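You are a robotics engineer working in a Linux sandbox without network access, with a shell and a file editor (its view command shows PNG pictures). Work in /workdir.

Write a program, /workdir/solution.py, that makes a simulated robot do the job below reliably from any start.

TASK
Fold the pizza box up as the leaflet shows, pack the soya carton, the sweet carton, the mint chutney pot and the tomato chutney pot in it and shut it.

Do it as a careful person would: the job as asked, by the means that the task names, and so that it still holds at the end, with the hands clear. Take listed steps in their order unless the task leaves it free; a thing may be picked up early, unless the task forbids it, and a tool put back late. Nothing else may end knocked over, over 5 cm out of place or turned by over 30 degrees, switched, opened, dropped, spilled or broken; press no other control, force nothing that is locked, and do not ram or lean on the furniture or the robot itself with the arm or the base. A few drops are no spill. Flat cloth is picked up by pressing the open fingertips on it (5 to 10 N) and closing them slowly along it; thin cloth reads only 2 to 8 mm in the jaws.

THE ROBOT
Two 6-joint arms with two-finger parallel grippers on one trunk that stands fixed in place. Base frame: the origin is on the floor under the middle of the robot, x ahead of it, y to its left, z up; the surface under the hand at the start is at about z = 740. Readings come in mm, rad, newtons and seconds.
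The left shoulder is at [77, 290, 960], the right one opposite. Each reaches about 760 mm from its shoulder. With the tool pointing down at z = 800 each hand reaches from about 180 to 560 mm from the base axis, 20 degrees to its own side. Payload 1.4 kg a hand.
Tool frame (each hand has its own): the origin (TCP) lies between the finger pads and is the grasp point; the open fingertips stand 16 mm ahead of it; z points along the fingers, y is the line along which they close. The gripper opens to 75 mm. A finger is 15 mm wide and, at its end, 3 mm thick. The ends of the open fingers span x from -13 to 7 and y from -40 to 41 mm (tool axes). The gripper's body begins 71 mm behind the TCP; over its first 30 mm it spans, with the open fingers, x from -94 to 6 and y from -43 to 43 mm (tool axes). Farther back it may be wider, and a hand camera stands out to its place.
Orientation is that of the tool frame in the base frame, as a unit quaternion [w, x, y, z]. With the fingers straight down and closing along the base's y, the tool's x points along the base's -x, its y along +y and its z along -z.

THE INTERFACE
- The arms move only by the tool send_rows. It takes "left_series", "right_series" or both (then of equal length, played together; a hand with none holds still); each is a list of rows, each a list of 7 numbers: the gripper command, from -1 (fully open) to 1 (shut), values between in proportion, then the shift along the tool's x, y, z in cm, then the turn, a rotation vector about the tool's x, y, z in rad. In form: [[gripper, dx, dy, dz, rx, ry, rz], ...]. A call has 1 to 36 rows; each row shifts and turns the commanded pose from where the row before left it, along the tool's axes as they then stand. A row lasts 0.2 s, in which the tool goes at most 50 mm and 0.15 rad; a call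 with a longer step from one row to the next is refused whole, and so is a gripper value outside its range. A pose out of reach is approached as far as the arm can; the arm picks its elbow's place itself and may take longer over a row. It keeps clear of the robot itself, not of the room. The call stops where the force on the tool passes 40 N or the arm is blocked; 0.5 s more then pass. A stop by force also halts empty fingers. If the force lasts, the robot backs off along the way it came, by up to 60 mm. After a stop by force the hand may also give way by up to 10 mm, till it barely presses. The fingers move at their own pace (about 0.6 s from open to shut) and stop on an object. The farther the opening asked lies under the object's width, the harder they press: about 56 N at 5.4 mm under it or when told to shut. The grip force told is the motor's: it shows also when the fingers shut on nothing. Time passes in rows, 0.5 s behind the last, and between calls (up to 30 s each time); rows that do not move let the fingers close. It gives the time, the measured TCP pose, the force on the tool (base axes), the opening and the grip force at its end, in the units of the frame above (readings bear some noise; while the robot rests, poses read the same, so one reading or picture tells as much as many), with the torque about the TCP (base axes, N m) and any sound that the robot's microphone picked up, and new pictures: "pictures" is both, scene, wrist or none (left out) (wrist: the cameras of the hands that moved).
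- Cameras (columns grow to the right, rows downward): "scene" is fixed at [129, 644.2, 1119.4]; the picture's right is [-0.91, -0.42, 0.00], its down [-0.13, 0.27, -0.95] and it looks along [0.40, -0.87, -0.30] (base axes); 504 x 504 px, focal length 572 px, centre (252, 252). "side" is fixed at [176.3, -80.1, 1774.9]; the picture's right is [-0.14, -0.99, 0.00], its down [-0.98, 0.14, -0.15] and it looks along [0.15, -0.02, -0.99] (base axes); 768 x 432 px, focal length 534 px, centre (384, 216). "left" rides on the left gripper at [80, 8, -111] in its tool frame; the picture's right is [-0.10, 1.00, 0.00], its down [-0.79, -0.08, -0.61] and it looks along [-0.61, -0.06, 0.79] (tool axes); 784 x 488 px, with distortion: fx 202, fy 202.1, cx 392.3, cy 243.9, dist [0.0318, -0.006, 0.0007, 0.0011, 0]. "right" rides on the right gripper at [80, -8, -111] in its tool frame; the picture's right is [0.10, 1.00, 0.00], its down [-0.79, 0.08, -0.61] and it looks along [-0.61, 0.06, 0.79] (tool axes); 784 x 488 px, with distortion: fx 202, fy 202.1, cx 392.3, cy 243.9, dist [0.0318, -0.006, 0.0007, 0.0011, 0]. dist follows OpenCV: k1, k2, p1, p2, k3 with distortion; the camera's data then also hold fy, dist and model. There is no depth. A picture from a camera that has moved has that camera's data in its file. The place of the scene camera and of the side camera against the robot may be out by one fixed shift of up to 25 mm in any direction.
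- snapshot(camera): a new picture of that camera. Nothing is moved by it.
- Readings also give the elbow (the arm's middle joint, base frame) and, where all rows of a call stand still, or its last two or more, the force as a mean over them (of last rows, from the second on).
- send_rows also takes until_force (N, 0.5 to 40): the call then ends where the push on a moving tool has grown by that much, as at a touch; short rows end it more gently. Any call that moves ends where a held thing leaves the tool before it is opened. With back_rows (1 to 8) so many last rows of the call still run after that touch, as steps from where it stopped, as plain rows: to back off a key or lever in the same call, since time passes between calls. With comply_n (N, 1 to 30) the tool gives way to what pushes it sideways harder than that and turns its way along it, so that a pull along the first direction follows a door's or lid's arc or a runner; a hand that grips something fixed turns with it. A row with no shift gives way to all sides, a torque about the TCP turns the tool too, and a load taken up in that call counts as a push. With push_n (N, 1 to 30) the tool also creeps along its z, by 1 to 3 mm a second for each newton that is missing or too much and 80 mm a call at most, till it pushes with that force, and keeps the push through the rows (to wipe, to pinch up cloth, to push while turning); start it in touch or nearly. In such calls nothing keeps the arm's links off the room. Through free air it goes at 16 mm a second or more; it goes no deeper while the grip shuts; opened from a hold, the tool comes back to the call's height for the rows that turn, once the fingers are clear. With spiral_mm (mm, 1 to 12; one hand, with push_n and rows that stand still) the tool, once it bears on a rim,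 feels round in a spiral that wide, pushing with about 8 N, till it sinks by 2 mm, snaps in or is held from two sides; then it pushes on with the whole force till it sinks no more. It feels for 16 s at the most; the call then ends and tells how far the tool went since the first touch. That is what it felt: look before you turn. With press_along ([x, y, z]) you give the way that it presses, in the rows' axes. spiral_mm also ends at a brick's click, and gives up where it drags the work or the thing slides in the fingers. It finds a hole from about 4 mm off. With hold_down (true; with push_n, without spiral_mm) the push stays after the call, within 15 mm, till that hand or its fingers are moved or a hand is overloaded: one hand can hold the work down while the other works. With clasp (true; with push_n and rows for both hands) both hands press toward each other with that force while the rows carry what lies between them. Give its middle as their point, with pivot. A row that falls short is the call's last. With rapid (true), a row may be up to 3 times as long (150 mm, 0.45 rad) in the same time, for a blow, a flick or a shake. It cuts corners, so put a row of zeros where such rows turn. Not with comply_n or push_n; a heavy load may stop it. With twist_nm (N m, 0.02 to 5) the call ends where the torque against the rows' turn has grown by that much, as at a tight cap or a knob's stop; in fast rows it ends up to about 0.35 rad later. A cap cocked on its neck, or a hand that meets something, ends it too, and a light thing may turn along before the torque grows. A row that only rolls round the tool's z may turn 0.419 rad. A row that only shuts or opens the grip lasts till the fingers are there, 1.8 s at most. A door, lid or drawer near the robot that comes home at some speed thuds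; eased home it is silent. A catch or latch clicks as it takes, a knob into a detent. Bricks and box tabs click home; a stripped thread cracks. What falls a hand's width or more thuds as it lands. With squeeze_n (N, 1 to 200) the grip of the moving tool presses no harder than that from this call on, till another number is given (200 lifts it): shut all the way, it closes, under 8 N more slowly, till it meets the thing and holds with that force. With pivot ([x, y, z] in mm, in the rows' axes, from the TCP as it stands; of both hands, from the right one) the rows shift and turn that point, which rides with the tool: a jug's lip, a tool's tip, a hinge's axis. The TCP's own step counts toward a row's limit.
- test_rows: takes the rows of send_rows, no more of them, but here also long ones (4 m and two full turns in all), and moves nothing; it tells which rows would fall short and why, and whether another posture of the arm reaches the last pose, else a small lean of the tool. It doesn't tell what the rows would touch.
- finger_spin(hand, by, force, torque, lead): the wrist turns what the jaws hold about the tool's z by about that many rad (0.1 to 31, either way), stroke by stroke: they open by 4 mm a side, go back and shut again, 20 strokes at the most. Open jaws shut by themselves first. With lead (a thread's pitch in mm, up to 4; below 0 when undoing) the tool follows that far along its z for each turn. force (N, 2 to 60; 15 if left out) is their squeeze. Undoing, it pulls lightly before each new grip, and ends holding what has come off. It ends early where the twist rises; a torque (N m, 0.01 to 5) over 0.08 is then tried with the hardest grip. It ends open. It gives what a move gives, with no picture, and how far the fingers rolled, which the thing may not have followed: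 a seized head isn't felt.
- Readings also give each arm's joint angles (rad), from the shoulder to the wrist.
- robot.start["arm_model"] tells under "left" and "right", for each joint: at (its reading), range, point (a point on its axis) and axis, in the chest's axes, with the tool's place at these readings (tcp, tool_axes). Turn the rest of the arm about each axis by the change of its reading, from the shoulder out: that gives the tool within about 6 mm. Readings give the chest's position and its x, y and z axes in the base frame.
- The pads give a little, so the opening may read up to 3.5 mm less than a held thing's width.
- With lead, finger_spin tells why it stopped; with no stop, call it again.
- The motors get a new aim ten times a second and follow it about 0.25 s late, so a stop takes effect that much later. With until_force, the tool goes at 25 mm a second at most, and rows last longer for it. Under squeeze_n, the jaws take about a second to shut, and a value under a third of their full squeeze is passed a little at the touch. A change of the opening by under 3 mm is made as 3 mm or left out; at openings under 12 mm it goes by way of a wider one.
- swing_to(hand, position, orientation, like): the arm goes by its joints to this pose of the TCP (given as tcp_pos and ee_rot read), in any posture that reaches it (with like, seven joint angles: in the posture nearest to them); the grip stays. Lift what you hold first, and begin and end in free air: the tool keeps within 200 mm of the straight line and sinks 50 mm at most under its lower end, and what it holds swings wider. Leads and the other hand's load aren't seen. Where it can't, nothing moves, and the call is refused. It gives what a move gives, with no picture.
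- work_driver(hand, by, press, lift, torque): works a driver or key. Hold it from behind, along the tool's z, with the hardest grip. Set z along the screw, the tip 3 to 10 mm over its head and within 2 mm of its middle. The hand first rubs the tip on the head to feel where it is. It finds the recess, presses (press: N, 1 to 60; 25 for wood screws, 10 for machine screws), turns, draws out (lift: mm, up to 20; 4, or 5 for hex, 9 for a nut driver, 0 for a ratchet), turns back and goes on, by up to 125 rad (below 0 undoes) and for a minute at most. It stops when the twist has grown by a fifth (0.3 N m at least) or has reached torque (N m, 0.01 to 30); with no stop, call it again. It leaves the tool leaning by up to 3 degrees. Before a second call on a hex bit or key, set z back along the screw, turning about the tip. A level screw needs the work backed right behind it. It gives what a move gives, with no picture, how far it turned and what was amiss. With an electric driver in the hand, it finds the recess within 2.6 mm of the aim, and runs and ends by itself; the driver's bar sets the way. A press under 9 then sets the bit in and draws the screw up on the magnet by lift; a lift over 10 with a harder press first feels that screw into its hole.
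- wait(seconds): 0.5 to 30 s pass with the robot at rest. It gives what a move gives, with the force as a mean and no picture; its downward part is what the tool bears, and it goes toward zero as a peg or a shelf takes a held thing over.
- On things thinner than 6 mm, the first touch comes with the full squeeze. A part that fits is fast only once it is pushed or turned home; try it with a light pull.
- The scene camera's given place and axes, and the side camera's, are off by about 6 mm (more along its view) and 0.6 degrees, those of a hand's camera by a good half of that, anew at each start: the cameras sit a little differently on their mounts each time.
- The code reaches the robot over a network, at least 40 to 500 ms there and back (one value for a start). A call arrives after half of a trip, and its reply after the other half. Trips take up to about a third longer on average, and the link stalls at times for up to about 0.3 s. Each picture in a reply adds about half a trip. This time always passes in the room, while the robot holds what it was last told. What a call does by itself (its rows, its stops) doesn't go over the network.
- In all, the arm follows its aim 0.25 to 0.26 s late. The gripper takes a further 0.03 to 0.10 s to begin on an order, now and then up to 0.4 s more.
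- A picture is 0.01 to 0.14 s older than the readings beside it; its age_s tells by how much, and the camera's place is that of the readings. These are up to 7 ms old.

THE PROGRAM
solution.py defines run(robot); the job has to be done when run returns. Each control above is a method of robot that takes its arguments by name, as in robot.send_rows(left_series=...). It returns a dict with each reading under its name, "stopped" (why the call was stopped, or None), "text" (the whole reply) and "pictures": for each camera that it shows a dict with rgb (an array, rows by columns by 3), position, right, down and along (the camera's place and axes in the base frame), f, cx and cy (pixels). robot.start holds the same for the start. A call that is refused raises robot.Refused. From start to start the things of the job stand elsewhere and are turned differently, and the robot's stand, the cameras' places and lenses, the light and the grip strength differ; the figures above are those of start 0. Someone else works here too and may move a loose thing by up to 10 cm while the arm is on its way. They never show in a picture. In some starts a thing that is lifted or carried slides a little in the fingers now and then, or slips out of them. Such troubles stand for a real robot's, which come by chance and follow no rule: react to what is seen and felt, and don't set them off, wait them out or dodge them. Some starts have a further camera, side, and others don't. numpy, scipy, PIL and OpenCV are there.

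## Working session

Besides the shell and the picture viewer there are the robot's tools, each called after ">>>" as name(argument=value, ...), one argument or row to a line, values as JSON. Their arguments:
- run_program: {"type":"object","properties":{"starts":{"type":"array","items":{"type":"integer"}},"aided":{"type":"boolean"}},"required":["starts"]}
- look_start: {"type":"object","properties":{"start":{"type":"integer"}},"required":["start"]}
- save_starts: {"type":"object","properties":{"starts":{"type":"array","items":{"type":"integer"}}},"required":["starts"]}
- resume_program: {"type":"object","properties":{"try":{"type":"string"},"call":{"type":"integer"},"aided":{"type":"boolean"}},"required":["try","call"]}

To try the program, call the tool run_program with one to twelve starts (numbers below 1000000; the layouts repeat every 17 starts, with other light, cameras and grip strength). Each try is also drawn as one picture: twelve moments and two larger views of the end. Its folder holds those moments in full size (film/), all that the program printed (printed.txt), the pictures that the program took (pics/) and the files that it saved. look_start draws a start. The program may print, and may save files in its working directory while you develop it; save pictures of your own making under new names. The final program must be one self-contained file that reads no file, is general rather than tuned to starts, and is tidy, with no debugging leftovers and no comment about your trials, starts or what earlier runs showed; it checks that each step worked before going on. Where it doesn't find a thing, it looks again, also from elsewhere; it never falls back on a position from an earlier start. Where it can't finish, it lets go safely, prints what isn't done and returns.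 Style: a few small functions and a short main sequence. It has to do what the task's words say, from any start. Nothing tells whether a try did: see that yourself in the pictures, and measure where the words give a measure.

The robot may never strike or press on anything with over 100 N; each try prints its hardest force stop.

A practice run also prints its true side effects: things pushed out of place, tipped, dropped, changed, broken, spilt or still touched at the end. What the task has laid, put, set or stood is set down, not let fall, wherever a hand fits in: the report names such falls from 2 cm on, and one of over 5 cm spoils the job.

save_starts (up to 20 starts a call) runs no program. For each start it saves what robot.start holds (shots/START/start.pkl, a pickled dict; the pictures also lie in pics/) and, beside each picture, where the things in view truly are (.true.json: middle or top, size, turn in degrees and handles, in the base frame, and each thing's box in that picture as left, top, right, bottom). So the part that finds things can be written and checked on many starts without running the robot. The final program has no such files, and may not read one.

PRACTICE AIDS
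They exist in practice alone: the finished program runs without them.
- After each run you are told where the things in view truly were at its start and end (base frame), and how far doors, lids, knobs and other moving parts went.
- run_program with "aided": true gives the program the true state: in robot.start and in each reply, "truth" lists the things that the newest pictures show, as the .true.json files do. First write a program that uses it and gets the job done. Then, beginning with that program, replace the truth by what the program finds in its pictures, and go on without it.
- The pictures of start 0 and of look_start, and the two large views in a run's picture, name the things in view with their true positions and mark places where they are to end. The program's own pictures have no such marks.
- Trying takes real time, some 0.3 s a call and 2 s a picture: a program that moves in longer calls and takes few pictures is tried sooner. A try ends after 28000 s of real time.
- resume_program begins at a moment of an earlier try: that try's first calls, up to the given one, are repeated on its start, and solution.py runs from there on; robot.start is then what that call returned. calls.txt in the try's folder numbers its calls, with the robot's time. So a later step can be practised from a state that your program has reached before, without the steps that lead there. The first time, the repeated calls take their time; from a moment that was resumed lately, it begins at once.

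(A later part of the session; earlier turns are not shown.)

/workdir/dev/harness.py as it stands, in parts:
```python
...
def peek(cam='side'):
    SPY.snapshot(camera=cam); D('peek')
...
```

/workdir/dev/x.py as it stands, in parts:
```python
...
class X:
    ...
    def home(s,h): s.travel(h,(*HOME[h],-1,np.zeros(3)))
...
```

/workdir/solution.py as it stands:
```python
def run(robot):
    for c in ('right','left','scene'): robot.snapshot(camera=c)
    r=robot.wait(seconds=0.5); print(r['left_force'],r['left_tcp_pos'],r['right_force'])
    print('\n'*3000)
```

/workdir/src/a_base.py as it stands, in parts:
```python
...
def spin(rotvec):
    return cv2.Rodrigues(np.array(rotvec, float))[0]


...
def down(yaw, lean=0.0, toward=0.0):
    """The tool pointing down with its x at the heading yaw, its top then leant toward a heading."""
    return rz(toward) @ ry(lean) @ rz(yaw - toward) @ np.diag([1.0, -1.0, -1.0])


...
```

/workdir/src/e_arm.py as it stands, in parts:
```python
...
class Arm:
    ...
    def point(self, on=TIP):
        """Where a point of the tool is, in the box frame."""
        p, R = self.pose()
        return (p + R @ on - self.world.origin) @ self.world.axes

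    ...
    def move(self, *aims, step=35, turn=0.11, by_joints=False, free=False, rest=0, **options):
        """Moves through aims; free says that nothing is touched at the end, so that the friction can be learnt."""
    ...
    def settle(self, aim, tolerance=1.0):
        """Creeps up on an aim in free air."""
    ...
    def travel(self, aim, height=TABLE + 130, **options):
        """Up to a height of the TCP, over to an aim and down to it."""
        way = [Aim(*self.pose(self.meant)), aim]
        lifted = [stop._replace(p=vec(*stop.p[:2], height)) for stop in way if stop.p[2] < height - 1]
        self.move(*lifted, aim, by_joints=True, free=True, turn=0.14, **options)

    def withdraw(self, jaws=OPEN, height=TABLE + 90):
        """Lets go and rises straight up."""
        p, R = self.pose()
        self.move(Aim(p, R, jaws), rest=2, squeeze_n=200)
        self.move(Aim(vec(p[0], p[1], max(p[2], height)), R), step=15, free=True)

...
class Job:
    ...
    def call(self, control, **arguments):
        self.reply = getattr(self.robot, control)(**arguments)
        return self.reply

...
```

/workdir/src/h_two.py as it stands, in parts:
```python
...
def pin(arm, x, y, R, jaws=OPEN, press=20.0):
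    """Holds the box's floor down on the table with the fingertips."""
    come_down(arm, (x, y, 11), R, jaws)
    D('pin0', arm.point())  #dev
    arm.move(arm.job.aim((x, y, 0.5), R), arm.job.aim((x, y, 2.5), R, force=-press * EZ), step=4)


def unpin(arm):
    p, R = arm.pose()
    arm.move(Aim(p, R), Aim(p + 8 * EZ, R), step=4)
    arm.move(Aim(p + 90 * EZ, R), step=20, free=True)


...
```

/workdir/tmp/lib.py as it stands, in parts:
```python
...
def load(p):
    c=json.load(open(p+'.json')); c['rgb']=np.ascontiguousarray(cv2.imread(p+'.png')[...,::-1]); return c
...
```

View /workdir/start0/pics/000_side.png

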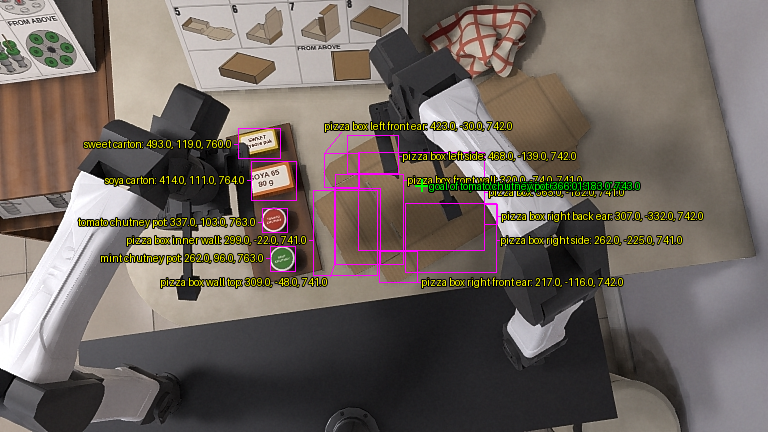

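```bash
cd /workdir; ./pr 1 | head -50; ./pr 3 | tail -40; ./pr 6 | tail -40
```

```text
runs/051_start13
326 pin0 [ 0.4 49.5 10.7] 
334 lift [  -1.5 -196.6    2.6] 0.0  top=5
335 lift [  -1.6 -195.5    8.8] 0.0  inner=4 front=1 top=7
336 lift [  -1.4 -192.7   21.3] 0.0  inner=7 front=5 top=11
337 lift [  -1.6 -185.3   38.1] 0.0  inner=11 front=10 top=16
341 track [   0.8 -155.1   55.9] 0.0 [ 1.1  5.6 -1.6]  inner=16 front=14 top=46
345 track [   2.1 -146.3   55.2] 0.0 [ 0.   4.5 -3.2]  top=57
349 track [   1.6 -139.    60.3] 9.5 [-0.2  2.7  0.2]  inner=14 front=19 top=65
353 track [  -2.3 -117.4   80.2] 35.4 [-0.1  0.5 -0.9]  side+=79 inner=5 front=9 top=36 side-=79
354 track [  -0.2 -106.3   77.7] 59.4 [-0.1  0.6 -1.7] 
358 track [ -0.2 -85.7  75.7] 65.6 [ 0.4 -0.3  0.6] 
360 track [  0.2 -67.2  76.8] 65.6 [ 0.4 -0.2  0.6] 
361 track [  0.3 -57.3  64.9] 65.6 [ 0.3 -0.   0.1] 
362 track [ -0.8 -55.2  49.9] 62.4 [ 0.2  0.1 -0.2] 
363 track [  0.4 -57.4  37.9] 55.6 [ 0.3  0.1 -0.2] 
364 track [ -0.4 -65.2  25.4] 42.4 [ 0.2  0.2 -0.3] 
365 track [ -0.5 -73.7  15.1] 25.9 [ 0.2  0.2 -0.5] 
366 track [  0.4 -79.6  10.6] 17.8 [ 0.3  0.1 -0.4] 
367 pinch [ -1.  -86.9  12.3] 0.0 
373 look 138 [ 372.2 -188.1  187.7] front:86 top:90 inner:90 side+:90 front ear+:90 side-:80 front ear-:90 
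373 end t=697 
runs/049_start13
292 look 166 [ 370.3 -186.2  187.5] front ear+:66 back ear+:65 front ear-:63 back ear-:65 
307 close [10.3 -0.6  2.8] [72.7 -1.6  0.9] w 62.4 10 F 24  box(379,-180,1,189,0)
309 first [9.3 1.8 3. ] [62.1  1.1 29.7] w 59.1 6 F 18  inner=17 top=19
312 look 178 [ 371.3 -185.7  188.1] inner:7  inner=1 top=3 box(380,-182,1,189,0)
319 close [ 2.9 -1.5  1.2] [69.8 -1.1  0.1] w 67.0 9 F 24 
320 lean [11.3 -3.1  4. ] [55.1 -2.5 30.7] w 51.3 7 F 17  inner=16 top=20 box(382,-188,1,189,0)
321 close [11.  -3.1  3.7] [54.6 -2.4 30.6] w 51.3 7 F 19 
324 look 172 [ 372.6 -193.   188.3] inner:12  inner=3 top=6
324 margins [10.9 11.6 11.5 11.9 11.6 11.1 10.6  9.7  8.8  8.3  7.9  7.7  6.9  6.5  6.2] 
327 pin0 [-0.7 51.4 10.8] 
335 roll [   0.1 -196.9    4.2] 0.0 
336 roll [  -0.1 -195.9    7.6] 0.0  inner=4 top=6
337 roll [  -0.2 -193.3   20.9] 0.0  inner=7 front=4 top=10
338 roll [  -0.2 -186.    37.7] 0.0  inner=12 front=8 top=17
339 roll [   0.1 -171.8   53.4] 8.6  inner=18 front=10 top=32
340 roll [  -0.2 -135.4   67.7] 44.8  front=17 top=64
341 roll [  -0.2 -110.3   72.9] 65.3  fe+=67 side+=78 front=30 top=76 fe-=66 side-=78
342 roll [ -0.4 -90.   70.8] 65.3  fe+=74 side+=77 inner=17 front=42 top=84 fe-=74
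343 roll [ -0.9 -70.4  67.5] 65.3  fe+=96 inner=16 front=59 fe-=96
344 roll [ -1.5 -56.2  61.2] 59.9  fe+=115 side+=82 front=72 fe-=116 side-=82
345 roll [ -1.9 -46.   52.6] 54.3  fe+=89 side+=88 front=83 top=86 fe-=133 side-=92
346 roll [ -1.2 -51.2  50.9] 49.4  inner=20 top=83
347 roll [ -1.4 -59.8  50.7] 33.5  fe+=99 inner=98 front=91 top=7 fe-=132
348 roll [ -1.3 -67.5  51.2] 27.5  fe+=115 inner=108 top=-3 fe-=131
349 pinch [ -1.1 -76.8  50.6] 27.3  inner=110 top=-5 fe-=130
355 look 171 [ 370.4 -191.   188. ] front:93 top:90 inner:90 side+:87 front ear+:90 side-:83 front ear-:89  fe+=84 side+=86 inner=59 front=50 top=22 fe-=82 side-=83
355 end t=679 
runs/046_start13
292 look 164 [ 370.1 -186.   187.5] front ear+:65 back ear+:64 front ear-:63 back ear-:66 
306 close [ 7.8 -0.1  1.8] [73.1 -0.8 -0.2] w 65.3 9 F 26  box(379,-179,1,189,0)
308 first [8.8 0.3 3.1] [63.3 -0.1 30.4] w 61.0 5 F 19  inner=21 top=16
311 look 172 [ 370.3 -184.   187.8] inner:8  inner=4 top=1
319 close [ 1.8 -0.5  1.5] [70.4 -0.2  0.5] w 68.6 13 F 25 
320 lean [ 5.2 -1.4  3.1] [57.2 -1.  33.4] w 60.2 7 F 19  inner=27 top=16 box(379,-181,1,189,0)
321 close [ 5.1 -1.2  3. ] [57.1 -0.9 33.4] w 60.2 7 F 20 
324 look 163 [ 370.4 -185.   187.8] inner:14  inner=9 top=2
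334 close [-0.3 -0.1  1.5] [69.9 -0.7 -0. ] w 70.2 10 F 25  inner=7
335 lean [ 4.  -1.9  3.8] [56.6 -2.  34.2] w 60.8 6 F 19  inner=34 top=16
336 close [ 3.9 -1.9  3.6] [56.2 -2.  34. ] w 60.5 6 F 20 
339 look 172 [ 371.  -186.6  187.8] inner:19  inner=13 top=3
348 close [ 0.3 -0.9  2. ] [74.3 -0.7  1.2] w 74.0 11 F 26  inner=12 top=2
349 lean [ 7.1 -0.1  4. ] [57.4 -0.7 33.1] w 58.1 3 F 17  inner=40 top=15 box(380,-184,1,189,0)
351 close [11.1  0.4  3. ] [50.7  0.4 26.8] w 46.2 9 F 21  inner=38 top=9 box(382,-194,1,189,0)
354 look 163 [ 372.7 -201.5  188.2] inner:20  inner=16 top=2 box(382,-198,1,189,0)
359 close [ 0.6 -0.4  1.4] [70.5 -1.6  0. ] w 69.9 7 F 24  inner=15
360 lean [ 7.1 -1.2  3.1] [55.  -1.3 30.9] w 55.4 6 F 19  inner=46 top=14
362 close [ 9.1 -2.1  3.3] [53.9 -1.8 31. ] w 52.7 7 F 19  inner=47 top=12 be-=66 box(383,-201,1,189,0)
365 look 173 [ 373.7 -205.6  188.3] inner:27  inner=22 top=3
365 margins [ 8.4  9.2 10.2 10.3 10.1 10.1 10.   9.8  9.5  7.5  5.9  5.6] 
368 pin0 [ 1.2 50.2  9.8] 
373 roll [   3.7 -198.8    8.7] 0.0 
374 roll [   2.9 -184.9   24.5] 0.0  inner=33 top=8
375 roll [   2.2 -159.4   45.6] 0.0  inner=52 front=9 top=15
376 roll [   2.3 -138.6   58.8] 9.2  side+=82 inner=63 front=22 top=18
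377 roll [   1.9 -103.    75.2] 44.3  fe+=77 side+=74 inner=61 front=55 top=16 fe-=76 side-=72
378 roll [  1.6 -77.7  79.1] 69.9  fe+=85 inner=54 front=77 top=14 fe-=85
379 roll [  1.4 -59.5  74.4] 69.9  fe+=96 front=90 top=13 fe-=98
380 roll [  1.2 -53.4  70.4] 41.6  fe+=100 side+=76 inner=57 front=93 top=14 fe-=102 side-=75
381 roll [  0.7 -52.8  66.8] 38.6  inner=62 fe-=103 side-=75
382 roll [ -0.2 -56.8  62.9] 24.3  fe+=106 side+=77 inner=63 front=94 top=16 fe-=105 side-=77
383 roll [ -0.5 -60.4  61.3] 18.1  top=17
384 pinch [ -2.8 -68.5  60.7] 0.0  fe+=103 inner=66 fe-=103 side-=78
390 look 137 [ 378.9 -232.   187.9] front:90 top:90 inner:90 side+:90 front ear+:90 side-:80 front ear-:89  fe+=78 side+=78 inner=36 front=51 top=6 fe-=78 box(388,-230,1,189,0)
390 end t=748 
```

View /workdir/runs/051_start13/film.png

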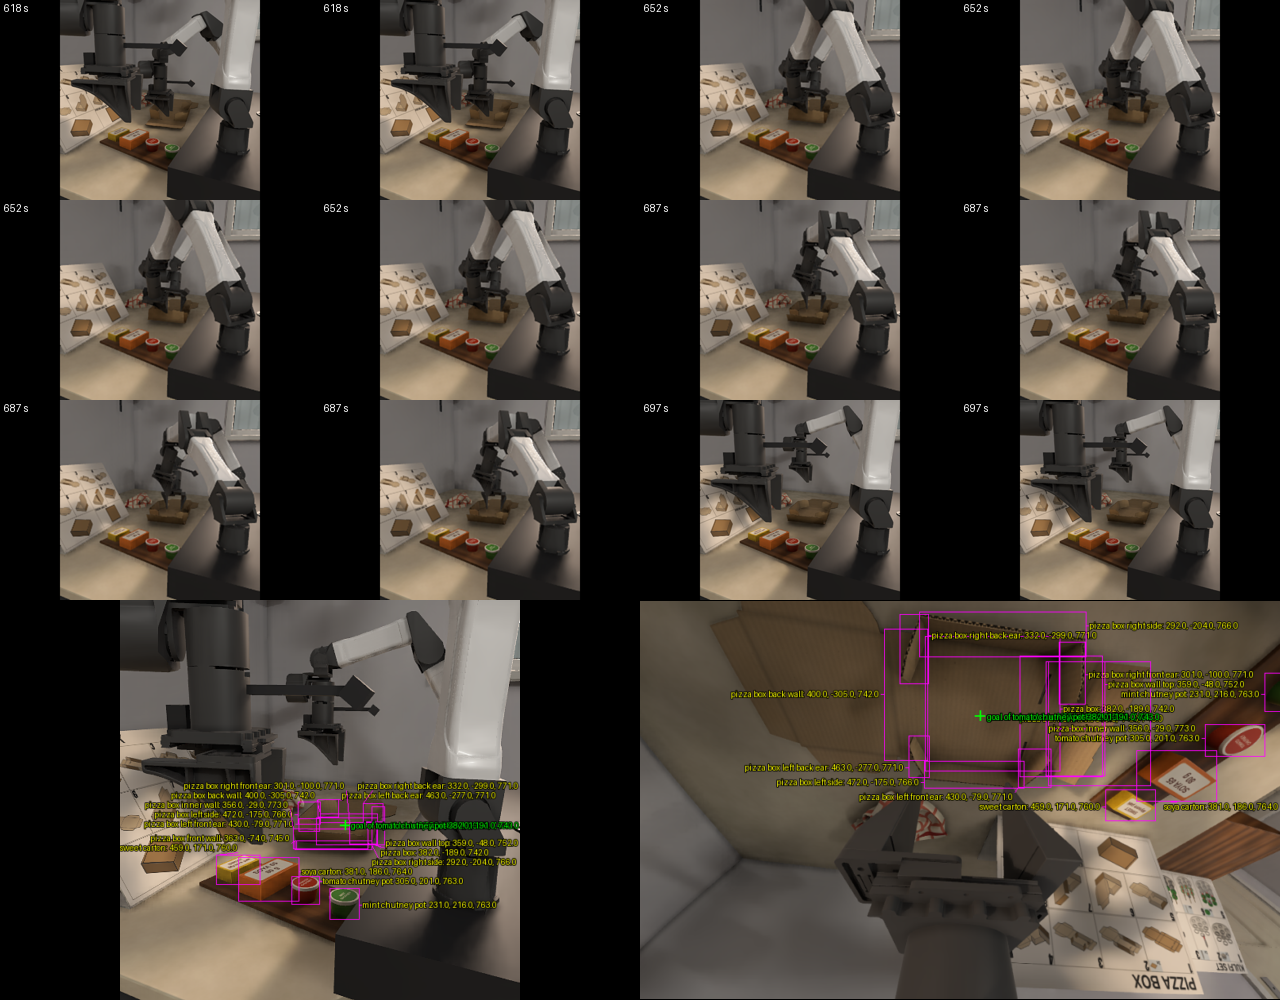

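```bash
cd /workdir; ./pr 4 | tail -30; tail -22 runs/048_start13/calls.txt | cut -c1-200; python3 -c "
import pickle
for r in (48,49,51):
    import glob; d=glob.glob(f'runs/{r:03d}_*')[0]; print(r,{k:v[0] for k,v in pickle.load(open(d+'/cps.pkl','rb')).items()})"; grep -n "def roll_front" -B8 -A25 runs/048_start13/solution.py | cut -c1-220; tail -12 runs/048_start13/solution.py
```

```text
runs/048_start13
365 margins [ 8.4  9.2 10.2 10.3 10.1 10.1 10.   8.8  8.   7.5  7.1  6.4  5.9  5.6] 
369 pin0 [ 1.2 49.9 10. ] 
379 roll [  -0.1 -192.6   11.8] 0.0 
380 roll [  -0.  -188.6   19. ] 0.0  inner=27 top=6
381 roll [   0.  -179.6   30. ] 0.0  inner=40 top=10
382 roll [  -0.  -145.1   50.5] 10.0  inner=70 front=11 top=17
383 roll [  -0.1 -123.5   57.9] 44.3  side+=81 inner=84 front=25 side-=80
384 roll [   0.4 -104.2   62.7] 65.1  fe+=67 side+=77 inner=93 front=33 fe-=67 side-=77
385 roll [ -0.1 -87.4  64.5] 65.1  fe+=85 front=49 fe-=86
386 roll [ -0.2 -72.9  62.6] 65.3  fe+=103 side+=78 front=63 top=16 fe-=104
387 roll [ -0.7 -60.4  58.1] 59.1  fe+=119 side+=84 front=75 fe-=121 side-=83
388 roll [ -0.7 -53.8  53.1] 55.4  fe+=88 front=83 fe-=133 side-=91
389 roll [ -0.9 -56.2  33.5] 42.4  side+=86 inner=117 front=88 fe-=89 side-=86
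390 roll [ -1.  -64.3  28.9] 27.8  fe+=90 inner=128 front=90
391 roll [ -1.  -72.   27.2] 20.2  side+=87 inner=127 top=28 side-=87
392 pinch [ -0.8 -86.8  26. ] 8.1  inner=123 top=56
398 look 169 [ 371.3 -202.9  188.2] front:93 top:90 inner:90 side+:87 front ear+:90 side-:83 front ear-:90  fe+=84 side+=86 inner=72 front=50 top=26 fe-=82 side-=83
398 end t=757 
377 718.4 s send_rows
378 719.4 s send_rows
379 721.0 s send_rows
380 722.8 s send_rows
381 724.4 s send_rows
382 725.8 s send_rows
383 727.1 s send_rows
384 728.4 s send_rows
385 729.8 s send_rows
386 731.0 s send_rows
387 732.6 s send_rows
388 734.3 s send_rows
389 735.5 s send_rows
390 737.2 s send_rows
391 738.2 s send_rows
392 740.5 s send_rows
393 741.9 s send_rows
394 743.6 s send_rows
395 746.2 s send_rows
396 748.0 s send_rows
397 752.7 s send_rows
398 756.7 s send_rows
48 {'roll': 398, 'end': 398}
49 {'strip': 324, 'roll': 355, 'end': 355}
51 {'roll': 373, 'end': 373}
878-
879-
880-# Stations of the hand that rolls the front: y and z of its leading fingertip, its lean, the jaws' width, and its push along y and z.
881-ROLL = vec((-218, 8, 26, 0, 0, 0), (-195, 10, 26, 0, 0, 0), (-172, 29, 26, 0, 1, 1), (-153, 44, 26, 0, 1.5, 1.5),
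882-           (-132, 59, 24, 10, 2, 1.5), (-109, 67, 20, 45, 3, 0.5), (-88, 68, 18, 70, 3, 0), (-68, 66, 18, 70, 3, -1),
883-           (-58, 61, 20, 42, 2, -3), (-61, 36, 8, 37, 0, -4), (-71, 18, 2, 25, 0, -2), (-79, 11, 0, 18, 0, 0))
884-
885-
886:def roll_front(holder, pusher):
887-    """Raises the front wall, rolls its top and the inner wall over the ears and pinches the tabs home."""
888-    job = holder.job
889-    way = [job.aim((0, y, z), spin(np.radians(lean) * EX) @ down(0, 15), width, (0, fy, fz), TIP - width / 2 * EY)
890-           for y, z, lean, width, fy, fz in ROLL]
891-    D('margins', np.array([pusher.margin(a) for a in way]) * 10)  #dev
892-    pin(holder, 0, 50, down(90, 25, 90))
893-    come_down(pusher, (0, *ROLL[0, :2]), job.world.axes.T @ way[0].R, 0)
894-    for a in way[1:]:  #dev
895-        pusher.move(a, step=7)  #dev
896-        D('roll', pusher.point(a.at), pusher.width)  #dev
897-    pusher.move(job.aim((0, -88.2, 11), down(0, 15), 0), rest=3)
898-    D('pinch', pusher.point(), pusher.width)  #dev
899-    pusher.withdraw(30)
900-    unpin(holder)
901-
902-STATE=b'\x80\x04\x956\x16\x00\x00\x00\x00\x00\x00}\x94(\x8c\x01n\x94Mm\x01\x8c\x01T\x94}\x94(\x8c\tpizza box\x94}\x94(\x8c\x04name\x94\x8c\tpizza box\x94\x8c\x06centre\x94]\x94(G@w\xf0\x00\x00\x00\x00\x00G\xc0i@\x00\
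903-from scipy.spatial import cKDTree
904-def hand_cloud(h,w):
905-    P=[]
906-    for H in np.arange(0,81,5.):
907-        x0=-5-H if H<=53 else max(-99,-58-(H-53)*2.3); t=3+min(H,62)*.31
908-        for x in np.linspace(x0,7,int((7-x0)/6)+2):
909-            tt=3+(t-3)*np.clip((x-x0)/25+H/100,0,1)
910-            for s in(1,-1): P+=[(x,s*w/2,16-H),(x,s*(w/2+tt),16-H)]
911-    for x in np.linspace(-94,6,13):
    except Exception:
        import traceback,sys; e=sys.exc_info(); print('EXC',repr(e[1])[:150],[f'{f.name}:{f.lineno}' for f in traceback.extract_tb(e[2])][1:])
    D('end t=%.0f'%j.reply.get('t',0)); cp('end'); pickle.dump(SPY.cps,open('cps.pkl','wb')); pickle.dump(SPY.log,open('log.pkl','wb'))
    print('\n'*3000+' '*3000)
NEW=set()
ROLL = vec((-218, 8, 26, 0, 0, 0), (-195, 10, 26, 0, 0, 0), (-172, 27, 26, 0, 1, 0), (-153, 42, 26, 0, 1, 0),
           (-132, 56, 24, 10, 1, 0), (-109, 65, 20, 45, 1, 0), (-88, 67, 15, 65, 0, 0), (-72, 66, 12, 65, 0, -1),
           (-62, 60, 10, 65, 0, -2), (-60, 50, 8, 60, 0, -3), (-62, 38, 6, 55, 0, -3), (-68, 26, 3, 42, 0, -3), (-75, 16, 1, 28, 0, -2), (-79, 11, 0, 18, 0, 0))
def experiment(j):
    roll_front(j.right,j.left); j.left.park()
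    for n in ('front','top','inner','front ear+','front ear-','side+','side-'): j.world.expect(n,90,2)
    look(j.right); cp('roll')
```

```bash
cd /workdir; cat > dev/x3.py <<'E'
def experiment(j):
    for i in range(7):
        r=j.call('send_rows',left_series=[[1,0,0,0.25,0,0,0]]*2,pictures='none')
        D('slide',j.left.point(),j.left.width,vec(*r['left_force']))
    peek('left'); peek('right'); peek('scene')
    r=j.call('send_rows',left_series=[[1,0,0,-0.5,0,0,0]]*4+[[0,0,0,0,0,0,0]]*3,pictures='none'); D('open',j.left.point(),j.left.width)
    r=j.call('send_rows',left_series=[[0,0,0,-1.5,0,0,0]]*7,pictures='wrist'); D('up',j.left.point(),j.left.width)
E
./mk x3 48 roll
```

```text
048_start13 398
```

>>> resume_program(
  try="048_start13",
  call=392,
  aided=true,
)

```text
start 13: the program ran to its end; ended at 755 s after 12 calls; force stops 0; side effects: snack box is still touched; picture: runs/052_start13/film.png
truly, at the start (base frame, mm): pizza box middle [392.0, -180.0, 741.0], turned -172.0 degrees; soya carton middle [381.0, 186.0, 764.0], turned -101.0 degrees; pizza box inside top [393.0, -182.0, 743.0], turned -172.0 degrees; sweet carton middle [459.0, 171.0, 760.0], turned -101.0 degrees; mint chutney pot middle [231.0, 216.0, 763.0], turned -101.0 degrees; tomato chutney pot middle [305.0, 201.0, 763.0], turned -101.0 degrees; snack board middle [344.0, 194.0, 744.0], turned -101.0 degrees; pizza box right front ear middle [266.0, -79.0, 741.0], turned to -0.0 degrees (shut 90.0, open 0.0); pizza box right side middle [282.0, -195.0, 741.0], turned to 0.0 degrees (shut 90.0, open 0.0); pizza box inner wall middle [369.0, -9.0, 741.0], turned to 0.0 degrees (shut 90.0, open 0.0); pizza box front wall middle [376.0, -64.0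, 741.0], turned to -0.0 degrees (shut 90.0, open 0.0); pizza box wall top middle [373.0, -36.0, 741.0], turned to -0.0 degrees (shut 90.0, open 0.0); pizza box right back ear middle [298.0, -310.0, 741.0], turned to 0.0 degrees (shut 90.0, open 0.0); pizza box left front ear middle [487.0, -48.0, 741.0], turned to -0.0 degrees (shut 90.0, open 0.0); pizza box back wall middle [408.0, -296.0, 741.0], turned to -0.0 degrees (shut 90.0, open 0.0); pizza box left side middle [503.0, -165.0, 741.0], turned to 0.0 degrees (shut 90.0, open 0.0)
truly, at the end (base frame, mm): pizza box middle [382.0, -201.0, 741.0], turned -171.0 degrees; soya carton middle [381.0, 186.0, 764.0], turned -101.0 degrees; pizza box inside top [382.0, -203.0, 743.0], turned -171.0 degrees; sweet carton middle [459.0, 171.0, 760.0], turned -101.0 degrees; mint chutney pot middle [231.0, 216.0, 763.0], turned -101.0 degrees; tomato chutney pot middle [305.0, 201.0, 763.0], turned -101.0 degrees; pizza box inner wall middle [366.0, -101.0, 797.0], turned to 71.7 degrees (shut 90.0, open 0.0); pizza box back wall middle [401.0, -316.0, 742.0], turned to 0.1 degrees (shut 90.0, open 0.0); pizza box wall top middle [362.0, -80.0, 784.0], turned to 32.6 degrees (shut 90.0, open 0.0); pizza box right back ear middle [336.0, -311.0, 768.0], turned to 63.8 degrees (shut 90.0, open 0.0); pizza box right front ear middle [309.0, -121.0, 769.0], turned to 83.9 degrees (shut 90.0, open 0.0); pizza box left back ear middle [462.0, -289.0, 769.0], turned to 65.6 degrees (shut 90.0, open 0.0); pizza box front wall middle [364.0, -95.0, 761.0], turned to 51.3 degrees (shut 90.0, open 0.0); pizza box right side middle [295.0, -216.0, 767.0], turned to 85.7 degrees (shut 90.0, open 0.0); pizza box left side middle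 [470.0, -186.0, 766.0], turned to 83.2 degrees (shut 90.0, open 0.0); pizza box left front ear middle [427.0, -100.0, 770.0], turned to 81.9 degrees (shut 90.0, open 0.0)
truly, parts that move: pizza box right front ear turns from 90 (shut) to 0 (open) degrees: -0 at the start, -0 to 118.6 on the way, 83.9 at the end; pizza box right side turns from 90 (shut) to 0 (open) degrees: 0 at the start, 0 to 87.9 on the way, 85.7 at the end; pizza box inner wall turns from 90 (shut) to 0 (open) degrees: 0 at the start, 0 to 128.3 on the way, 71.7 at the end; pizza box front wall turns from 90 (shut) to 0 (open) degrees: -0 at the start, -0 to 90.6 on the way, 51.3 at the end; pizza box wall top turns from 90 (shut) to 0 (open) degrees: -0 at the start, -0 to 58.2 on the way, 32.6 at the end; pizza box right back ear turns from 90 (shut) to 0 (open) degrees: 0 at the start, 0 to 63.8 on the way, 63.8 at the end; pizza box left front ear turns from 90 (shut) to 0 (open) degrees: -0 at the start, -0 to 133.3 on the way, 81.9 at the end; pizza box back wall turns from 90 (shut) to 0 (open) degrees: -0 at the start, -0 to 0.1 on the way, 0.1 at the end
```

```bash
cd /workdir; ./pr; ls runs/052_start13/pics
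```

```text
runs/052_start13
399 slide [  0.2 -82.5  25.8] 8.1 [ 0.1 -0.4  5. ]  fe+=90 side+=88 inner=122 front=91 top=57 fe-=90 side-=88
400 slide [ -0.1 -82.6  25.4] 8.1 [-3.4  3.4  5.7] 
401 slide [ -1.2 -83.3  25.1] 8.1 [-2.9  2.4  7.2] 
402 slide [ -1.6 -83.3  24.9] 8.1 [-6.2  5.6 10.6] 
403 slide [ -1.8 -83.5  24.7] 8.1 [-6.3  6.2 12.3]  top=58
404 slide [ -1.9 -83.4  24.4] 8.1 [-6.5  6.  13.1]  inner=122
405 slide [ -2.1 -83.5  24. ] 8.1 [-8.   8.2 15. ] 
406 peek 
407 peek 
408 peek 
409 open [ -6.1 -70.7   8.9] 37.3  inner=100 front=86 top=41
410 up [ 24.9 -85.1  85. ] 37.0  fe+=84 side+=86 inner=72 front=51 top=33 fe-=82 side-=83
410 end t=755 
461_left.json
461_left.png
462_right.json
462_right.png
463_scene.json
463_scene.png
465_left.json
465_left.png
```

```bash
cd /workdir; python3 - <<'E'
s=open('src/h_two.py').read()
i=s.index('# Stations of the hand that rolls')
s=s[:i]+'''# Stations of the hand that works the front: y and z of a fingertip, the lean, the jaws' width and the push along y and z.
RAISE = vec((-213, 3, 28, 75, 0, 0), (-193, 3, 28, 75, 0, 0), (-192, 10, 28, 75, 2, 0.5), (-188, 24, 28, 75, 2.5, 1), (-179, 42, 28, 75, 2.5, 1),
            (-160, 56, 28, 75, 2.5, 1), (-136, 68, 28, 75, 2, 0.5), (-112, 76, 28, 75, 2, 0), (-90, 78, 28, 75, 2, 0),
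            (-125, 76, 28, 75, 0, 0), (-150, 125, 28, 75, 0, 0))
ROLL = vec((-190, 56, 26, 0, 0, 0), (-150, 58, 26, 0, 0, 0), (-128, 68, 26, 0, 1, 0), (-108, 75, 26, 10, 2, 0), (-88, 78, 24, 35, 3.5, 0),
           (-72, 75, 20, 60, 3.5, -1.5), (-60, 65, 15, 65, 2, -3), (-55, 51, 10, 65, 0, -4), (-58, 36, 6, 60, -1.5, -3.5),
           (-66, 24, 3, 46, -2.5, -2.5), (-75, 15, 1, 28, -2, -1), (-79, 11, 0, 18, 0, 0))


def work_front(arm, table, finger):
    """Leads one fingertip through stations: finger is 1 for the one nearer the lid, -1 for the other."""
    way = [arm.job.aim((0, y, z), spin(np.radians(lean) * EX) @ down(0, np.interp(y, (-160, -80), (0, 15))), width, (0, *push),
                       TIP - finger * width / 2 * EY) for y, z, lean, width, *push in table]
    high = way[0]._replace(p=way[0].p + 60 * EZ)
    arm.travel(high, squeeze_n=200)
    arm.settle(high, 2)
    arm.move(way[0], step=15, free=True)
    arm.settle(way[0], 1.5)
    for a in way[1:]:  #dev
        arm.move(a, step=7)  #dev
        D('front', arm.point(a.at), arm.width)  #dev


def roll_front(holder, pusher):
    """Raises the front wall, rolls its top and the inner wall over the ears and pinches the tabs home."""
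    job = holder.job
    pin(holder, 0, 50, down(90, 25, 90), press=24)
    work_front(pusher, RAISE, -1)
    cp('raised')  #dev
    work_front(pusher, ROLL, 1)
    cp('rolled')  #dev
    pusher.move(job.aim((0, -88.2, 11), down(0, 15), 0), rest=3)
    D('pinch', pusher.point(), pusher.width)  #dev
    pusher.withdraw(30, TABLE + 140)
    unpin(holder)
'''
open('src/h_two.py','w').write(s)
E
./mk x2 49 strip
```

```text
049_start13 324
```

>>> resume_program(
  try="049_start13",
  call=324,
  aided=true,
)

```text
start 13: the program ran to its end; ended at 699 s after 45 calls; force stops 0; side effects: none; picture: runs/053_start13/film.png
truly, at the start (base frame, mm): pizza box middle [392.0, -180.0, 741.0], turned -172.0 degrees; soya carton middle [381.0, 186.0, 764.0], turned -101.0 degrees; pizza box inside top [393.0, -182.0, 743.0], turned -172.0 degrees; sweet carton middle [459.0, 171.0, 760.0], turned -101.0 degrees; mint chutney pot middle [231.0, 216.0, 763.0], turned -101.0 degrees; tomato chutney pot middle [305.0, 201.0, 763.0], turned -101.0 degrees; snack board middle [344.0, 194.0, 744.0], turned -101.0 degrees; pizza box right front ear middle [266.0, -79.0, 741.0], turned to -0.0 degrees (shut 90.0, open 0.0); pizza box right side middle [282.0, -195.0, 741.0], turned to 0.0 degrees (shut 90.0, open 0.0); pizza box inner wall middle [369.0, -9.0, 741.0], turned to 0.0 degrees (shut 90.0, open 0.0); pizza box front wall middle [376.0, -64.0, 741.0], turned to -0.0 degrees (shut 90.0, open 0.0); pizza box wall top middle [373.0, -36.0, 741.0], turned to -0.0 degrees (shut 90.0, open 0.0); pizza box right back ear middle [298.0, -310.0, 741.0], turned to 0.0 degrees (shut 90.0, open 0.0); pizza box left front ear middle [487.0, -48.0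, 741.0], turned to -0.0 degrees (shut 90.0, open 0.0); pizza box back wall middle [408.0, -296.0, 741.0], turned to -0.0 degrees (shut 90.0, open 0.0); pizza box left side middle [503.0, -165.0, 741.0], turned to 0.0 degrees (shut 90.0, open 0.0)
truly, at the end (base frame, mm): pizza box middle [382.0, -189.0, 742.0], turned -171.0 degrees; soya carton middle [381.0, 186.0, 764.0], turned -101.0 degrees; pizza box inside top [382.0, -191.0, 743.0], turned -171.0 degrees; sweet carton middle [459.0, 171.0, 760.0], turned -101.0 degrees; mint chutney pot middle [231.0, 216.0, 763.0], turned -101.0 degrees; tomato chutney pot middle [305.0, 201.0, 763.0], turned -101.0 degrees; pizza box left back ear middle [462.0, -277.0, 771.0], turned to 66.0 degrees (shut 90.0, open 0.0); pizza box left side middle [472.0, -175.0, 766.0], turned to 79.7 degrees (shut 90.0, open 0.0); pizza box inner wall middle [362.0, -69.0, 813.0], turned to 14.7 degrees (shut 90.0, open 0.0); pizza box right back ear middle [332.0, -299.0, 771.0], turned to 64.1 degrees (shut 90.0, open 0.0); pizza box right side middle [292.0, -204.0, 766.0], turned to 79.7 degrees (shut 90.0, open 0.0); pizza box left front ear middle [429.0, -87.0, 771.0], turned to 79.8 degrees (shut 90.0, open 0.0); pizza box back wall middle [400.0, -304.0, 742.0], turned to 0.0 degrees (shut 90.0, open 0.0); pizza box wall top middle [362.0, -68.0, 785.0], turned to 25.2 degrees (shut 90.0, open 0.0); pizza box front wall middle [365.0, -84.0, 762.0], turned to 52.7 degrees (shut 90.0, open 0.0); pizza box right front ear middle [305.0, -107.0, 771.0], turned to 79.7 degrees (shut 90.0, open 0.0)
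truly, parts that move: pizza box right front ear turns from 90 (shut) to 0 (open) degrees: -0 at the start, -0 to 119.7 on the way, 79.7 at the end; pizza box right side turns from 90 (shut) to 0 (open) degrees: 0 at the start, 0 to 81.9 on the way, 79.7 at the end; pizza box inner wall turns from 90 (shut) to 0 (open) degrees: 0 at the start, 0 to 32.4 on the way, 14.7 at the end; pizza box front wall turns from 90 (shut) to 0 (open) degrees: -0 at the start, -0 to 96.4 on the way, 52.7 at the end; pizza box wall top turns from 90 (shut) to 0 (open) degrees: -0 at the start, -0 to 48.3 on the way, 25.2 at the end; pizza box right back ear turns from 90 (shut) to 0 (open) degrees: 0 at the start, 0 to 64.2 on the way, 64.1 at the end; pizza box left front ear turns from 90 (shut) to 0 (open) degrees: -0 at the start, -0 to 120.2 on the way, 79.8 at the end; pizza box back wall turns from 90 (shut) to 0 (open) degrees: -0 at the start, -0 to -0 on the way, 0 at the end
```

```bash
cd /workdir; ./pr
```

```text
runs/053_start13
326 pin0 [ 0.6 50.3 10.1] 
335 front [   2.2 -195.     1.6] 75.1 
336 front [   0.2 -192.    10.8] 75.1  inner=5 front=2 top=9
337 front [   0.  -188.3   24.6] 75.1  inner=8 front=7 top=12
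338 front [   0.2 -180.    42.2] 75.1  inner=12 front=13 top=17
339 front [   0.  -160.1   58.3] 75.1  side+=80 inner=15 front=26 top=21 side-=80
340 front [   1.  -146.3   63.8] 75.1  fe+=68 side+=76 inner=13 front=36 top=20 fe-=67 side-=75
341 front [   1.  -114.2   78.6] 75.1  fe+=81 side+=74 inner=11 front=65 top=16 fe-=80 side-=72
342 front [  0.6 -86.8  82.4] 75.1  fe+=88 inner=10 front=86 top=15 fe-=88
343 front [  -5.  -129.5   76.3] 75.1  fe+=78 inner=6 front=57 top=10 fe-=77
344 front [  -3.7 -153.9  122.5] 75.1  fe+=69 inner=5 front=41 top=8 fe-=67
352 front [   2.7 -154.2   55.4] 0.0  fe+=70 front=43 fe-=68
353 front [   2.4 -127.7   66.3] 0.0  fe+=78 inner=6 front=59 top=10 fe-=77
354 front [   2.4 -107.5   73.8] 9.7  fe+=85 front=76 fe-=84
355 front [  2.2 -80.6  84. ] 35.1  fe+=96 inner=9 front=92 top=14 fe-=96
356 front [  2.2 -63.6  82.8] 59.9  fe+=109 inner=15 front=96 top=23 fe-=107
357 front [  1.7 -53.6  73.7] 65.9  fe+=113 inner=18 top=39 fe-=113 side-=73
358 front [  1.4 -50.1  69.4] 65.9  fe+=116 inner=26 front=96 fe-=116 side-=74
359 front [  1.1 -48.9  65.7] 59.9  fe+=118 side+=76 inner=29 top=42 fe-=118 side-=76
360 front [ -1.  -50.6  63.5] 46.2  side+=77 inner=31 front=96 top=43 side-=77
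361 front [ -1.7 -52.2  61.3] 27.8  fe+=120 side+=78 inner=32 top=45 fe-=120 side-=78
362 front [ -0.7 -54.1  60.3] 18.1  top=46
363 pinch [ -2.1 -60.3  59.5] 0.0  fe+=118 side+=79 inner=31 front=94 top=48 fe-=118 side-=79
369 look 140 [ 372.9 -188.8  187.9] front:91 top:90 inner:90 side+:90 front ear+:90 side-:81 front ear-:90  fe+=80 inner=15 front=53 top=25 fe-=80
369 end t=699 
```

```bash
cd /workdir; grep -v '^\s*$' runs/041_start13/printed.txt | cut -c1-150 | tail -42; grep -v '^\s*$' runs/045_start13/printed.txt | cut -c1-170 | head -30
```

```text
  ## 240 stops so far : 1, the hardest at 40 N
240 ear [-0.8  1.4 -0.1] [73.4  1.3  6.5] w 74.5 0 F 24 
  ## 241 stops so far : 1, the hardest at 40 N
241 ear [1.2 0.2 1.2] [60.9 15.4  9. ] w 62.1 9 F 26  side+=107 front=-8 be+=-1 back=2 box(384,-192,3,189,2)
  ## 242 stops so far : 1, the hardest at 40 N
242 ear [13.1  3.8  1.1] [55.9 15.2  8.1] w 44.8 7 F 28  top=5 side-=83 box(390,-191,3,189,2)
  ## 243 stops so far : 1, the hardest at 40 N
243 ear [18.4  2.8 -0.1] [57.5  1.4  6.6] w 39.7 10 F 25  fe+=27 side+=100 front=-3 top=3 be+=-2 back=1
  ## 244 stops so far : 1, the hardest at 40 N
244 ear [19.8  3.4 -0.4] [ 60.3 -10.7   6.7] w 43.5 3 F 25  side+=96 front=-1 top=1 box(390,-191,1,189,0)
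  ## 245 stops so far : 1, the hardest at 40 N
245 ear [20.5  2.9 -0.7] [ 61.4 -19.1   6.7] w 47.0 2 F 28 
  ## 246 stops so far : 1, the hardest at 40 N
246 ear [19.9  2.6 -1.2] [ 59.7 -13.3   6.3] w 43.5 5 F 27  side+=98 front=-2
  ## 247 stops so far : 1, the hardest at 40 N
247 ear [18.1  2.2  0.3] [55.9 -1.6  7.3] w 38.6 6 F 26  fe+=26 side+=100 front=-3 top=2
  ## 248 stops so far : 1, the hardest at 40 N
248 ear [18.7  4.1  0.3] [61.9 15.4  8.7] w 45.4 13 F 27  side+=98 front=-2 be+=12
  ## 249 stops so far : 1, the hardest at 40 N
  ## 250 stops so far : 1, the hardest at 40 N
250 look 68 [ 386.8 -105.5  190.5] {'side+': 85, 'front ear+': 75, 'back ear+': 80, 'side-': 83, 'front ear-': 80}  fe+=25 side+=86 inner=1 front=-1 b
  ## 251 stops so far : 1, the hardest at 40 N
  ## 252 stops so far : 1, the hardest at 40 N
  ## 253 stops so far : 1, the hardest at 40 N
  ## 254 stops so far : 1, the hardest at 40 N
  ## 255 stops so far : 1, the hardest at 40 N
  ## 256 stops so far : 1, the hardest at 40 N
  ## 257 stops so far : 1, the hardest at 40 N
  ## 258 stops so far : 1, the hardest at 40 N
258 ear [1.6 0.2 0.7] [75.8  0.3  7.4] w 74.5 0 F 24 
  ## 259 stops so far : 2, the hardest at 40 N
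  ## stopped stopped in row 4 (right hand): the force on the tool passed its limit at 40 N (the readings are from after the stop); the commanded pose 
  ## 260 stops so far : 2, the hardest at 40 N
front' if e<0 else 'back')+' ear'+'+-'[s<0],80,9)
                                                            ~~~~~~~~^^^^^^^^^^^^^
  File "solution.py", line 846, in turn_ear
    arm.move(a, turn=0.06, step=4, squeeze_n=200)
    ~~~~~~~~^^^^^^^^^^^^^^^^^^^^^^^^^^^^^^^^^^^^^
  File "solution.py", line 614, in move
    raise Stopped(f'the {self.hand} hand was stopped: {reply["stopped"]}')
<run_path>.Stopped: the right hand was stopped: stopped in row 4 (right hand): the force on the tool passed its limit at 40 N (the readings are from a
260 end t=503  side-=89 box(404,-185,1,191,0)
201 look 129 [ 371.9 -186.6  187.8] 
208 pin0 [-33.5  49.5  11.4] 
209 pin [-35.2  50.6   5.8] [3.3, 1.4, 18.5] 
218 ear [-10.8   4.2   9.6] [ -87.3 -128.9   40.6] [-34.9  50.4   5.7]  fe-=18 side-=87
219 ear [-11.4   3.3  10.9] [ -69.9 -121.4   41.9] [-34.8  50.4   5.7]  fe-=43
220 ear [-2.9 -3.9 -0.9] [ -44.9 -104.    30.1] [-34.8  50.4   5.7]  fe-=76
221 ear [-1.2 -5.1 -1.9] [-42.4 -85.3  29.1] [-34.8  50.4   5.7]  fe-=96
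222 ear [-0.5 -6.2 -1.6] [-49.3 -68.   29.4] [-34.8  50.5   5.7]  fe-=125 side-=84
228 pin0 [32.6 50.  11.5]  fe-=64 side-=80
229 pin [32.8 50.2  4.3] [1.6, -1.4, 20.3]  side+=85
238 ear [7.1 5.5 5.9] [  83.6 -127.6   36.9] [32.8 50.2  4.3]  fe+=30
239 ear [7.2 2.5 4.2] [  65.7 -122.2   35.2] [32.8 50.2  4.3]  fe+=50
240 ear [ 4.6 -1.1  0.6] [  46.7 -101.2   31.6] [32.9 50.2  4.3]  fe+=78
241 ear [ 3.  -3.8 -0.9] [ 44.2 -84.1  30.1] [32.8 50.2  4.3]  fe+=99
242 ear [ 0.6 -3.2 -1.2] [ 49.4 -65.   29.8] [32.8 50.2  4.3]  fe+=128 side+=84
248 look 132 [ 370.6 -184.7  187.5] side+:84 front ear+:70 side-:79 front ear-:71  fe+=65 side+=83
256 pin0 [-32.7 -50.4   9.4] 
257 pin [-31.2 -49.4   8. ] [2.0, 0.0, 22.1] 
264 ear [-9.3 -0.8  5.2] [-31.  -49.4   7.9] [-85.8 132.3  36.2]  side-=89 be-=18
265 ear [-10.6   1.2   5.6] [-31.  -49.4   7.9] [-69.1 125.9  36.6]  be-=39
266 ear [-7.4  2.3  4.3] [-31.  -49.4   7.9] [-49.4 102.4  35.3]  be-=76
267 ear [-3.3  3.2  2.9] [-31.  -49.4   7.9] [-44.5  83.5  33.9]  be-=100
268 ear [-3.2  3.3  2.1] [-31.  -49.4   7.9] [-52.   65.1  33.1]  side-=86 be-=131
277 pin0 [ 33.1 -50.6  10.8]  side-=82 be-=66
278 pin [ 31.4 -47.2   8.9] [1.4, -0.9, 19.8] 
281 ear [ 8.8 -4.8  3.8] [ 31.7 -47.4   8.6] [ 85.4 128.3  34.8]  side+=84 be+=25
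282 ear [ 8.8 -3.1  3. ] [ 31.7 -47.4   8.6] [ 67.3 121.6  34. ]  be+=48
283 ear [ 3.4  0.8 -0.3] [ 31.8 -47.4   8.6] [ 45.4 100.9  30.7]  be+=78
284 ear [-0.2  2.5 -0.8] [ 31.8 -47.4   8.6] [41.  82.7 30.2]  be+=101
285 ear [-3.2  3.   0.3] [ 31.8 -47.4   8.6] [45.6 64.9 31.3]  side+=83 be+=126
```

```bash
cd /workdir; grep -v '^\s*$' runs/041_start13/printed.txt | cut -c1-130 | grep -v "stops so far" | head -62
```

```text
97 look 112 [ 390.9 -180.7  186.7] {'side+': 86} 
105 close [8.1 2.  0.9] [73.7  1.6 -0.4] w 65.6 8 F 23  side-=1 box(401,-178,0,188,0)
107 first [8.7 4.1 2. ] [69.2  3.6 21.2] w 63.5 13 F 22  side-=26
110 look 109 [ 392.6 -180.7  186.3] {'side+': 86, 'side-': 7}  side-=7
119 close [3.4 0.5 0.9] [71.2  0.5  0.5] w 67.8 13 F 23  side-=9
120 lean [7.  3.8 2.5] [55.2  3.  31.3] w 56.2 8 F 18  side-=48 box(397,-178,0,188,0)
121 close [7.2 4.  2.2] [55.1  3.4 31.6] w 56.2 7 F 19 
124 look 111 [ 387.5 -180.7  186.6] {'side+': 86, 'side-': 24}  side-=22 box(395,-179,1,188,0)
134 close [3.2 1.5 0.5] [72.1  1.4  0.7] w 68.9 11 F 25 
  ## stopped stopped in row 11 (right hand): the force on the tool passed its limit at 40 N (the readings are from after the stop)
139 look 119 [ 375.5 -183.6  187.4] {'side+': 86, 'side-': 32}  side-=29 box(384,-182,1,189,0)
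152 close [1.2 2.2 0.3] [73.   2.6 -1. ] w 71.8 11 F 24  side-=26
153 lean [2.2 5.  1.4] [47.9  4.6 27.1] w 52.4 0 F 22  side-=82
156 close [5.  6.2 1.7] [22.   5.9 11.7] w 19.7 3 F 22  side-=124
159 look 126 [ 373.5 -181.6  187.2] {'side+': 85, 'side-': 64}  side-=65 box(382,-182,1,189,0)
170 close [4.2 1.9 0.6] [50.9  1.8  0.4] w 46.7 9 F 23  side-=91
171 lean [6.2 5.6 1.7] [32.3  5.4 16.9] w 30.2 7 F 21  fe-=-6 side-=138 be-=-6
172 close [6.4 6.1 1.9] [31.8  5.8 17.2] w 29.7 4 F 19  fe-=-8 be-=-8
175 look 127 [ 372.9 -183.6  187.4] {'side+': 85, 'side-': 75}  fe-=-0 side-=76 be-=-0
182 close [0.7 1.2 0.6] [60.4  1.3 -0.4] w 59.7 11 F 22  side-=92
183 lean [1.7 4.1 1.5] [36.2  3.9 20.5] w 39.4 6 F 20  fe-=-8 side-=139 be-=-8
185 close [4.  5.4 1.7] [33.8  5.1 19.3] w 34.6 6 F 20  fe-=-19 side-=143 be-=-19
188 look 113 [ 372.5 -183.7  187.5] {'side+': 85, 'side-': 81}  fe-=-4 side-=82 be-=-4
195 close [5.2 2.3 0.7] [60.8  2.1  0.6] w 55.6 13 F 24  side-=94
196 lean [6.4 5.4 2. ] [36.7  5.1 19.1] w 34.8 6 F 18  fe-=-14 side-=142 be-=-14
197 close [6.5 6.5 1.6] [36.   6.2 19.1] w 34.3 5 F 20  fe-=-17 be-=-17
200 look 111 [ 372.5 -184.5  187.6] {'side+': 85, 'side-': 83}  fe-=-4 side-=83 be-=-4 box(380,-183,1,189,0)
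201 look 98 [ 373.  -186.1  187.6] {'side+': 85, 'side-': 83} 
208 ear [-5.3 -4.3  1.8] [69.3 -4.2  7.3] w 74.8 0 F 24  fe+=-5 box(382,-182,1,188,0)
209 ear [-5.2 -4.9  1.7] [ 51.4 -23.8   7.3] w 59.9 0 F 25  fe+=17 side+=95
210 ear [ 1.8 -7.   1.6] [ 44.7 -21.    6.6] w 45.4 6 F 26  fe+=28 side+=94 box(385,-183,0,188,0)
211 ear [ 6.2 -8.1  1.3] [44.2 -8.1  5.9] w 38.3 2 F 23  fe+=59 side+=92
212 ear [ 5.6 -6.2  1.3] [46.2  4.9  5.6] w 42.4 4 F 23  fe+=56 box(396,-185,0,194,0)
213 ear [ 6.5 -5.1  1.3] [50.3 14.7  6.6] w 48.3 0 F 24  fe+=55 box(403,-186,0,197,0)
214 ear [ 5.8 -7.4  1.5] [45.2  8.1  6.7] w 42.7 1 F 26 
215 ear [ 5.5 -7.7  1.9] [44.2 -3.9  7.2] w 39.2 0 F 25  fe+=38
216 ear [ 5.1 -8.1  2. ] [ 47.3 -20.1   8.3] w 44.3 0 F 26  fe+=29 side+=86
218 look 90 [ 397.5 -186.6  195.4] {'side+': 85, 'front ear+': 75, 'side-': 83}  box(405,-185,1,197,0)
223 ear [1.8 0.8 0.9] [76.   0.5  7.7] w 74.5 0 F 25 
224 ear [-0.3  1.2  1.2] [55.7 21.2  7.7] w 59.9 0 F 23  fe-=18 side-=94
225 ear [6.  3.9 1.7] [47.1 17.8  7.1] w 43.7 1 F 22  fe-=33 box(403,-187,0,197,0)
226 ear [7.7 4.7 1.5] [45.5  5.6  6. ] w 38.1 5 F 26  fe-=65 side-=92
227 ear [7.1 8.1 1.3] [47.4 -0.9  6.1] w 41.6 3 F 25  fe-=62 box(393,-188,0,192,0)
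228 ear [6.8 9.3 1.8] [51.3 -8.5  7.6] w 48.3 0 F 26  fe-=67 side-=90 box(387,-189,1,188,0)
229 ear [6.2 7.6 1.7] [45.7 -6.9  6.7] w 42.4 0 F 23  fe-=68 side-=92
230 ear [4.6 9.8 1.6] [43.3  6.1  6.3] w 39.2 0 F 24  fe-=52 side-=91
231 ear [2.9 9.9 1.5] [45.4 22.2  7.1] w 44.6 0 F 24  fe-=37 side-=84
234 look 79 [ 370.2 -146.5  187.9] {'side+': 85, 'front ear+': 75, 'side-': 83, 'front ear-': 80}  box(384,-192,1,189,0)
240 ear [-0.8  1.4 -0.1] [73.4  1.3  6.5] w 74.5 0 F 24 
241 ear [1.2 0.2 1.2] [60.9 15.4  9. ] w 62.1 9 F 26  side+=107 front=-8 be+=-1 back=2 box(384,-192,3,189,2)
242 ear [13.1  3.8  1.1] [55.9 15.2  8.1] w 44.8 7 F 28  top=5 side-=83 box(390,-191,3,189,2)
243 ear [18.4  2.8 -0.1] [57.5  1.4  6.6] w 39.7 10 F 25  fe+=27 side+=100 front=-3 top=3 be+=-2 back=1
244 ear [19.8  3.4 -0.4] [ 60.3 -10.7   6.7] w 43.5 3 F 25  side+=96 front=-1 top=1 box(390,-191,1,189,0)
245 ear [20.5  2.9 -0.7] [ 61.4 -19.1   6.7] w 47.0 2 F 28 
246 ear [19.9  2.6 -1.2] [ 59.7 -13.3   6.3] w 43.5 5 F 27  side+=98 front=-2
247 ear [18.1  2.2  0.3] [55.9 -1.6  7.3] w 38.6 6 F 26  fe+=26 side+=100 front=-3 top=2
248 ear [18.7  4.1  0.3] [61.9 15.4  8.7] w 45.4 13 F 27  side+=98 front=-2 be+=12
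250 look 68 [ 386.8 -105.5  190.5] {'side+': 85, 'front ear+': 75, 'back ear+': 80, 'side-': 83, 'front ear-': 80}  fe+=25 side+=8
258 ear [1.6 0.2 0.7] [75.8  0.3  7.4] w 74.5 0 F 24 
  ## stopped stopped in row 4 (right hand): the force on the tool passed its limit at 40 N (the readings are from after the stop);
front' if e<0 else 'back')+' ear'+'+-'[s<0],80,9)
                                                            ~~~~~~~~^^^^^^^^^^^^^
```

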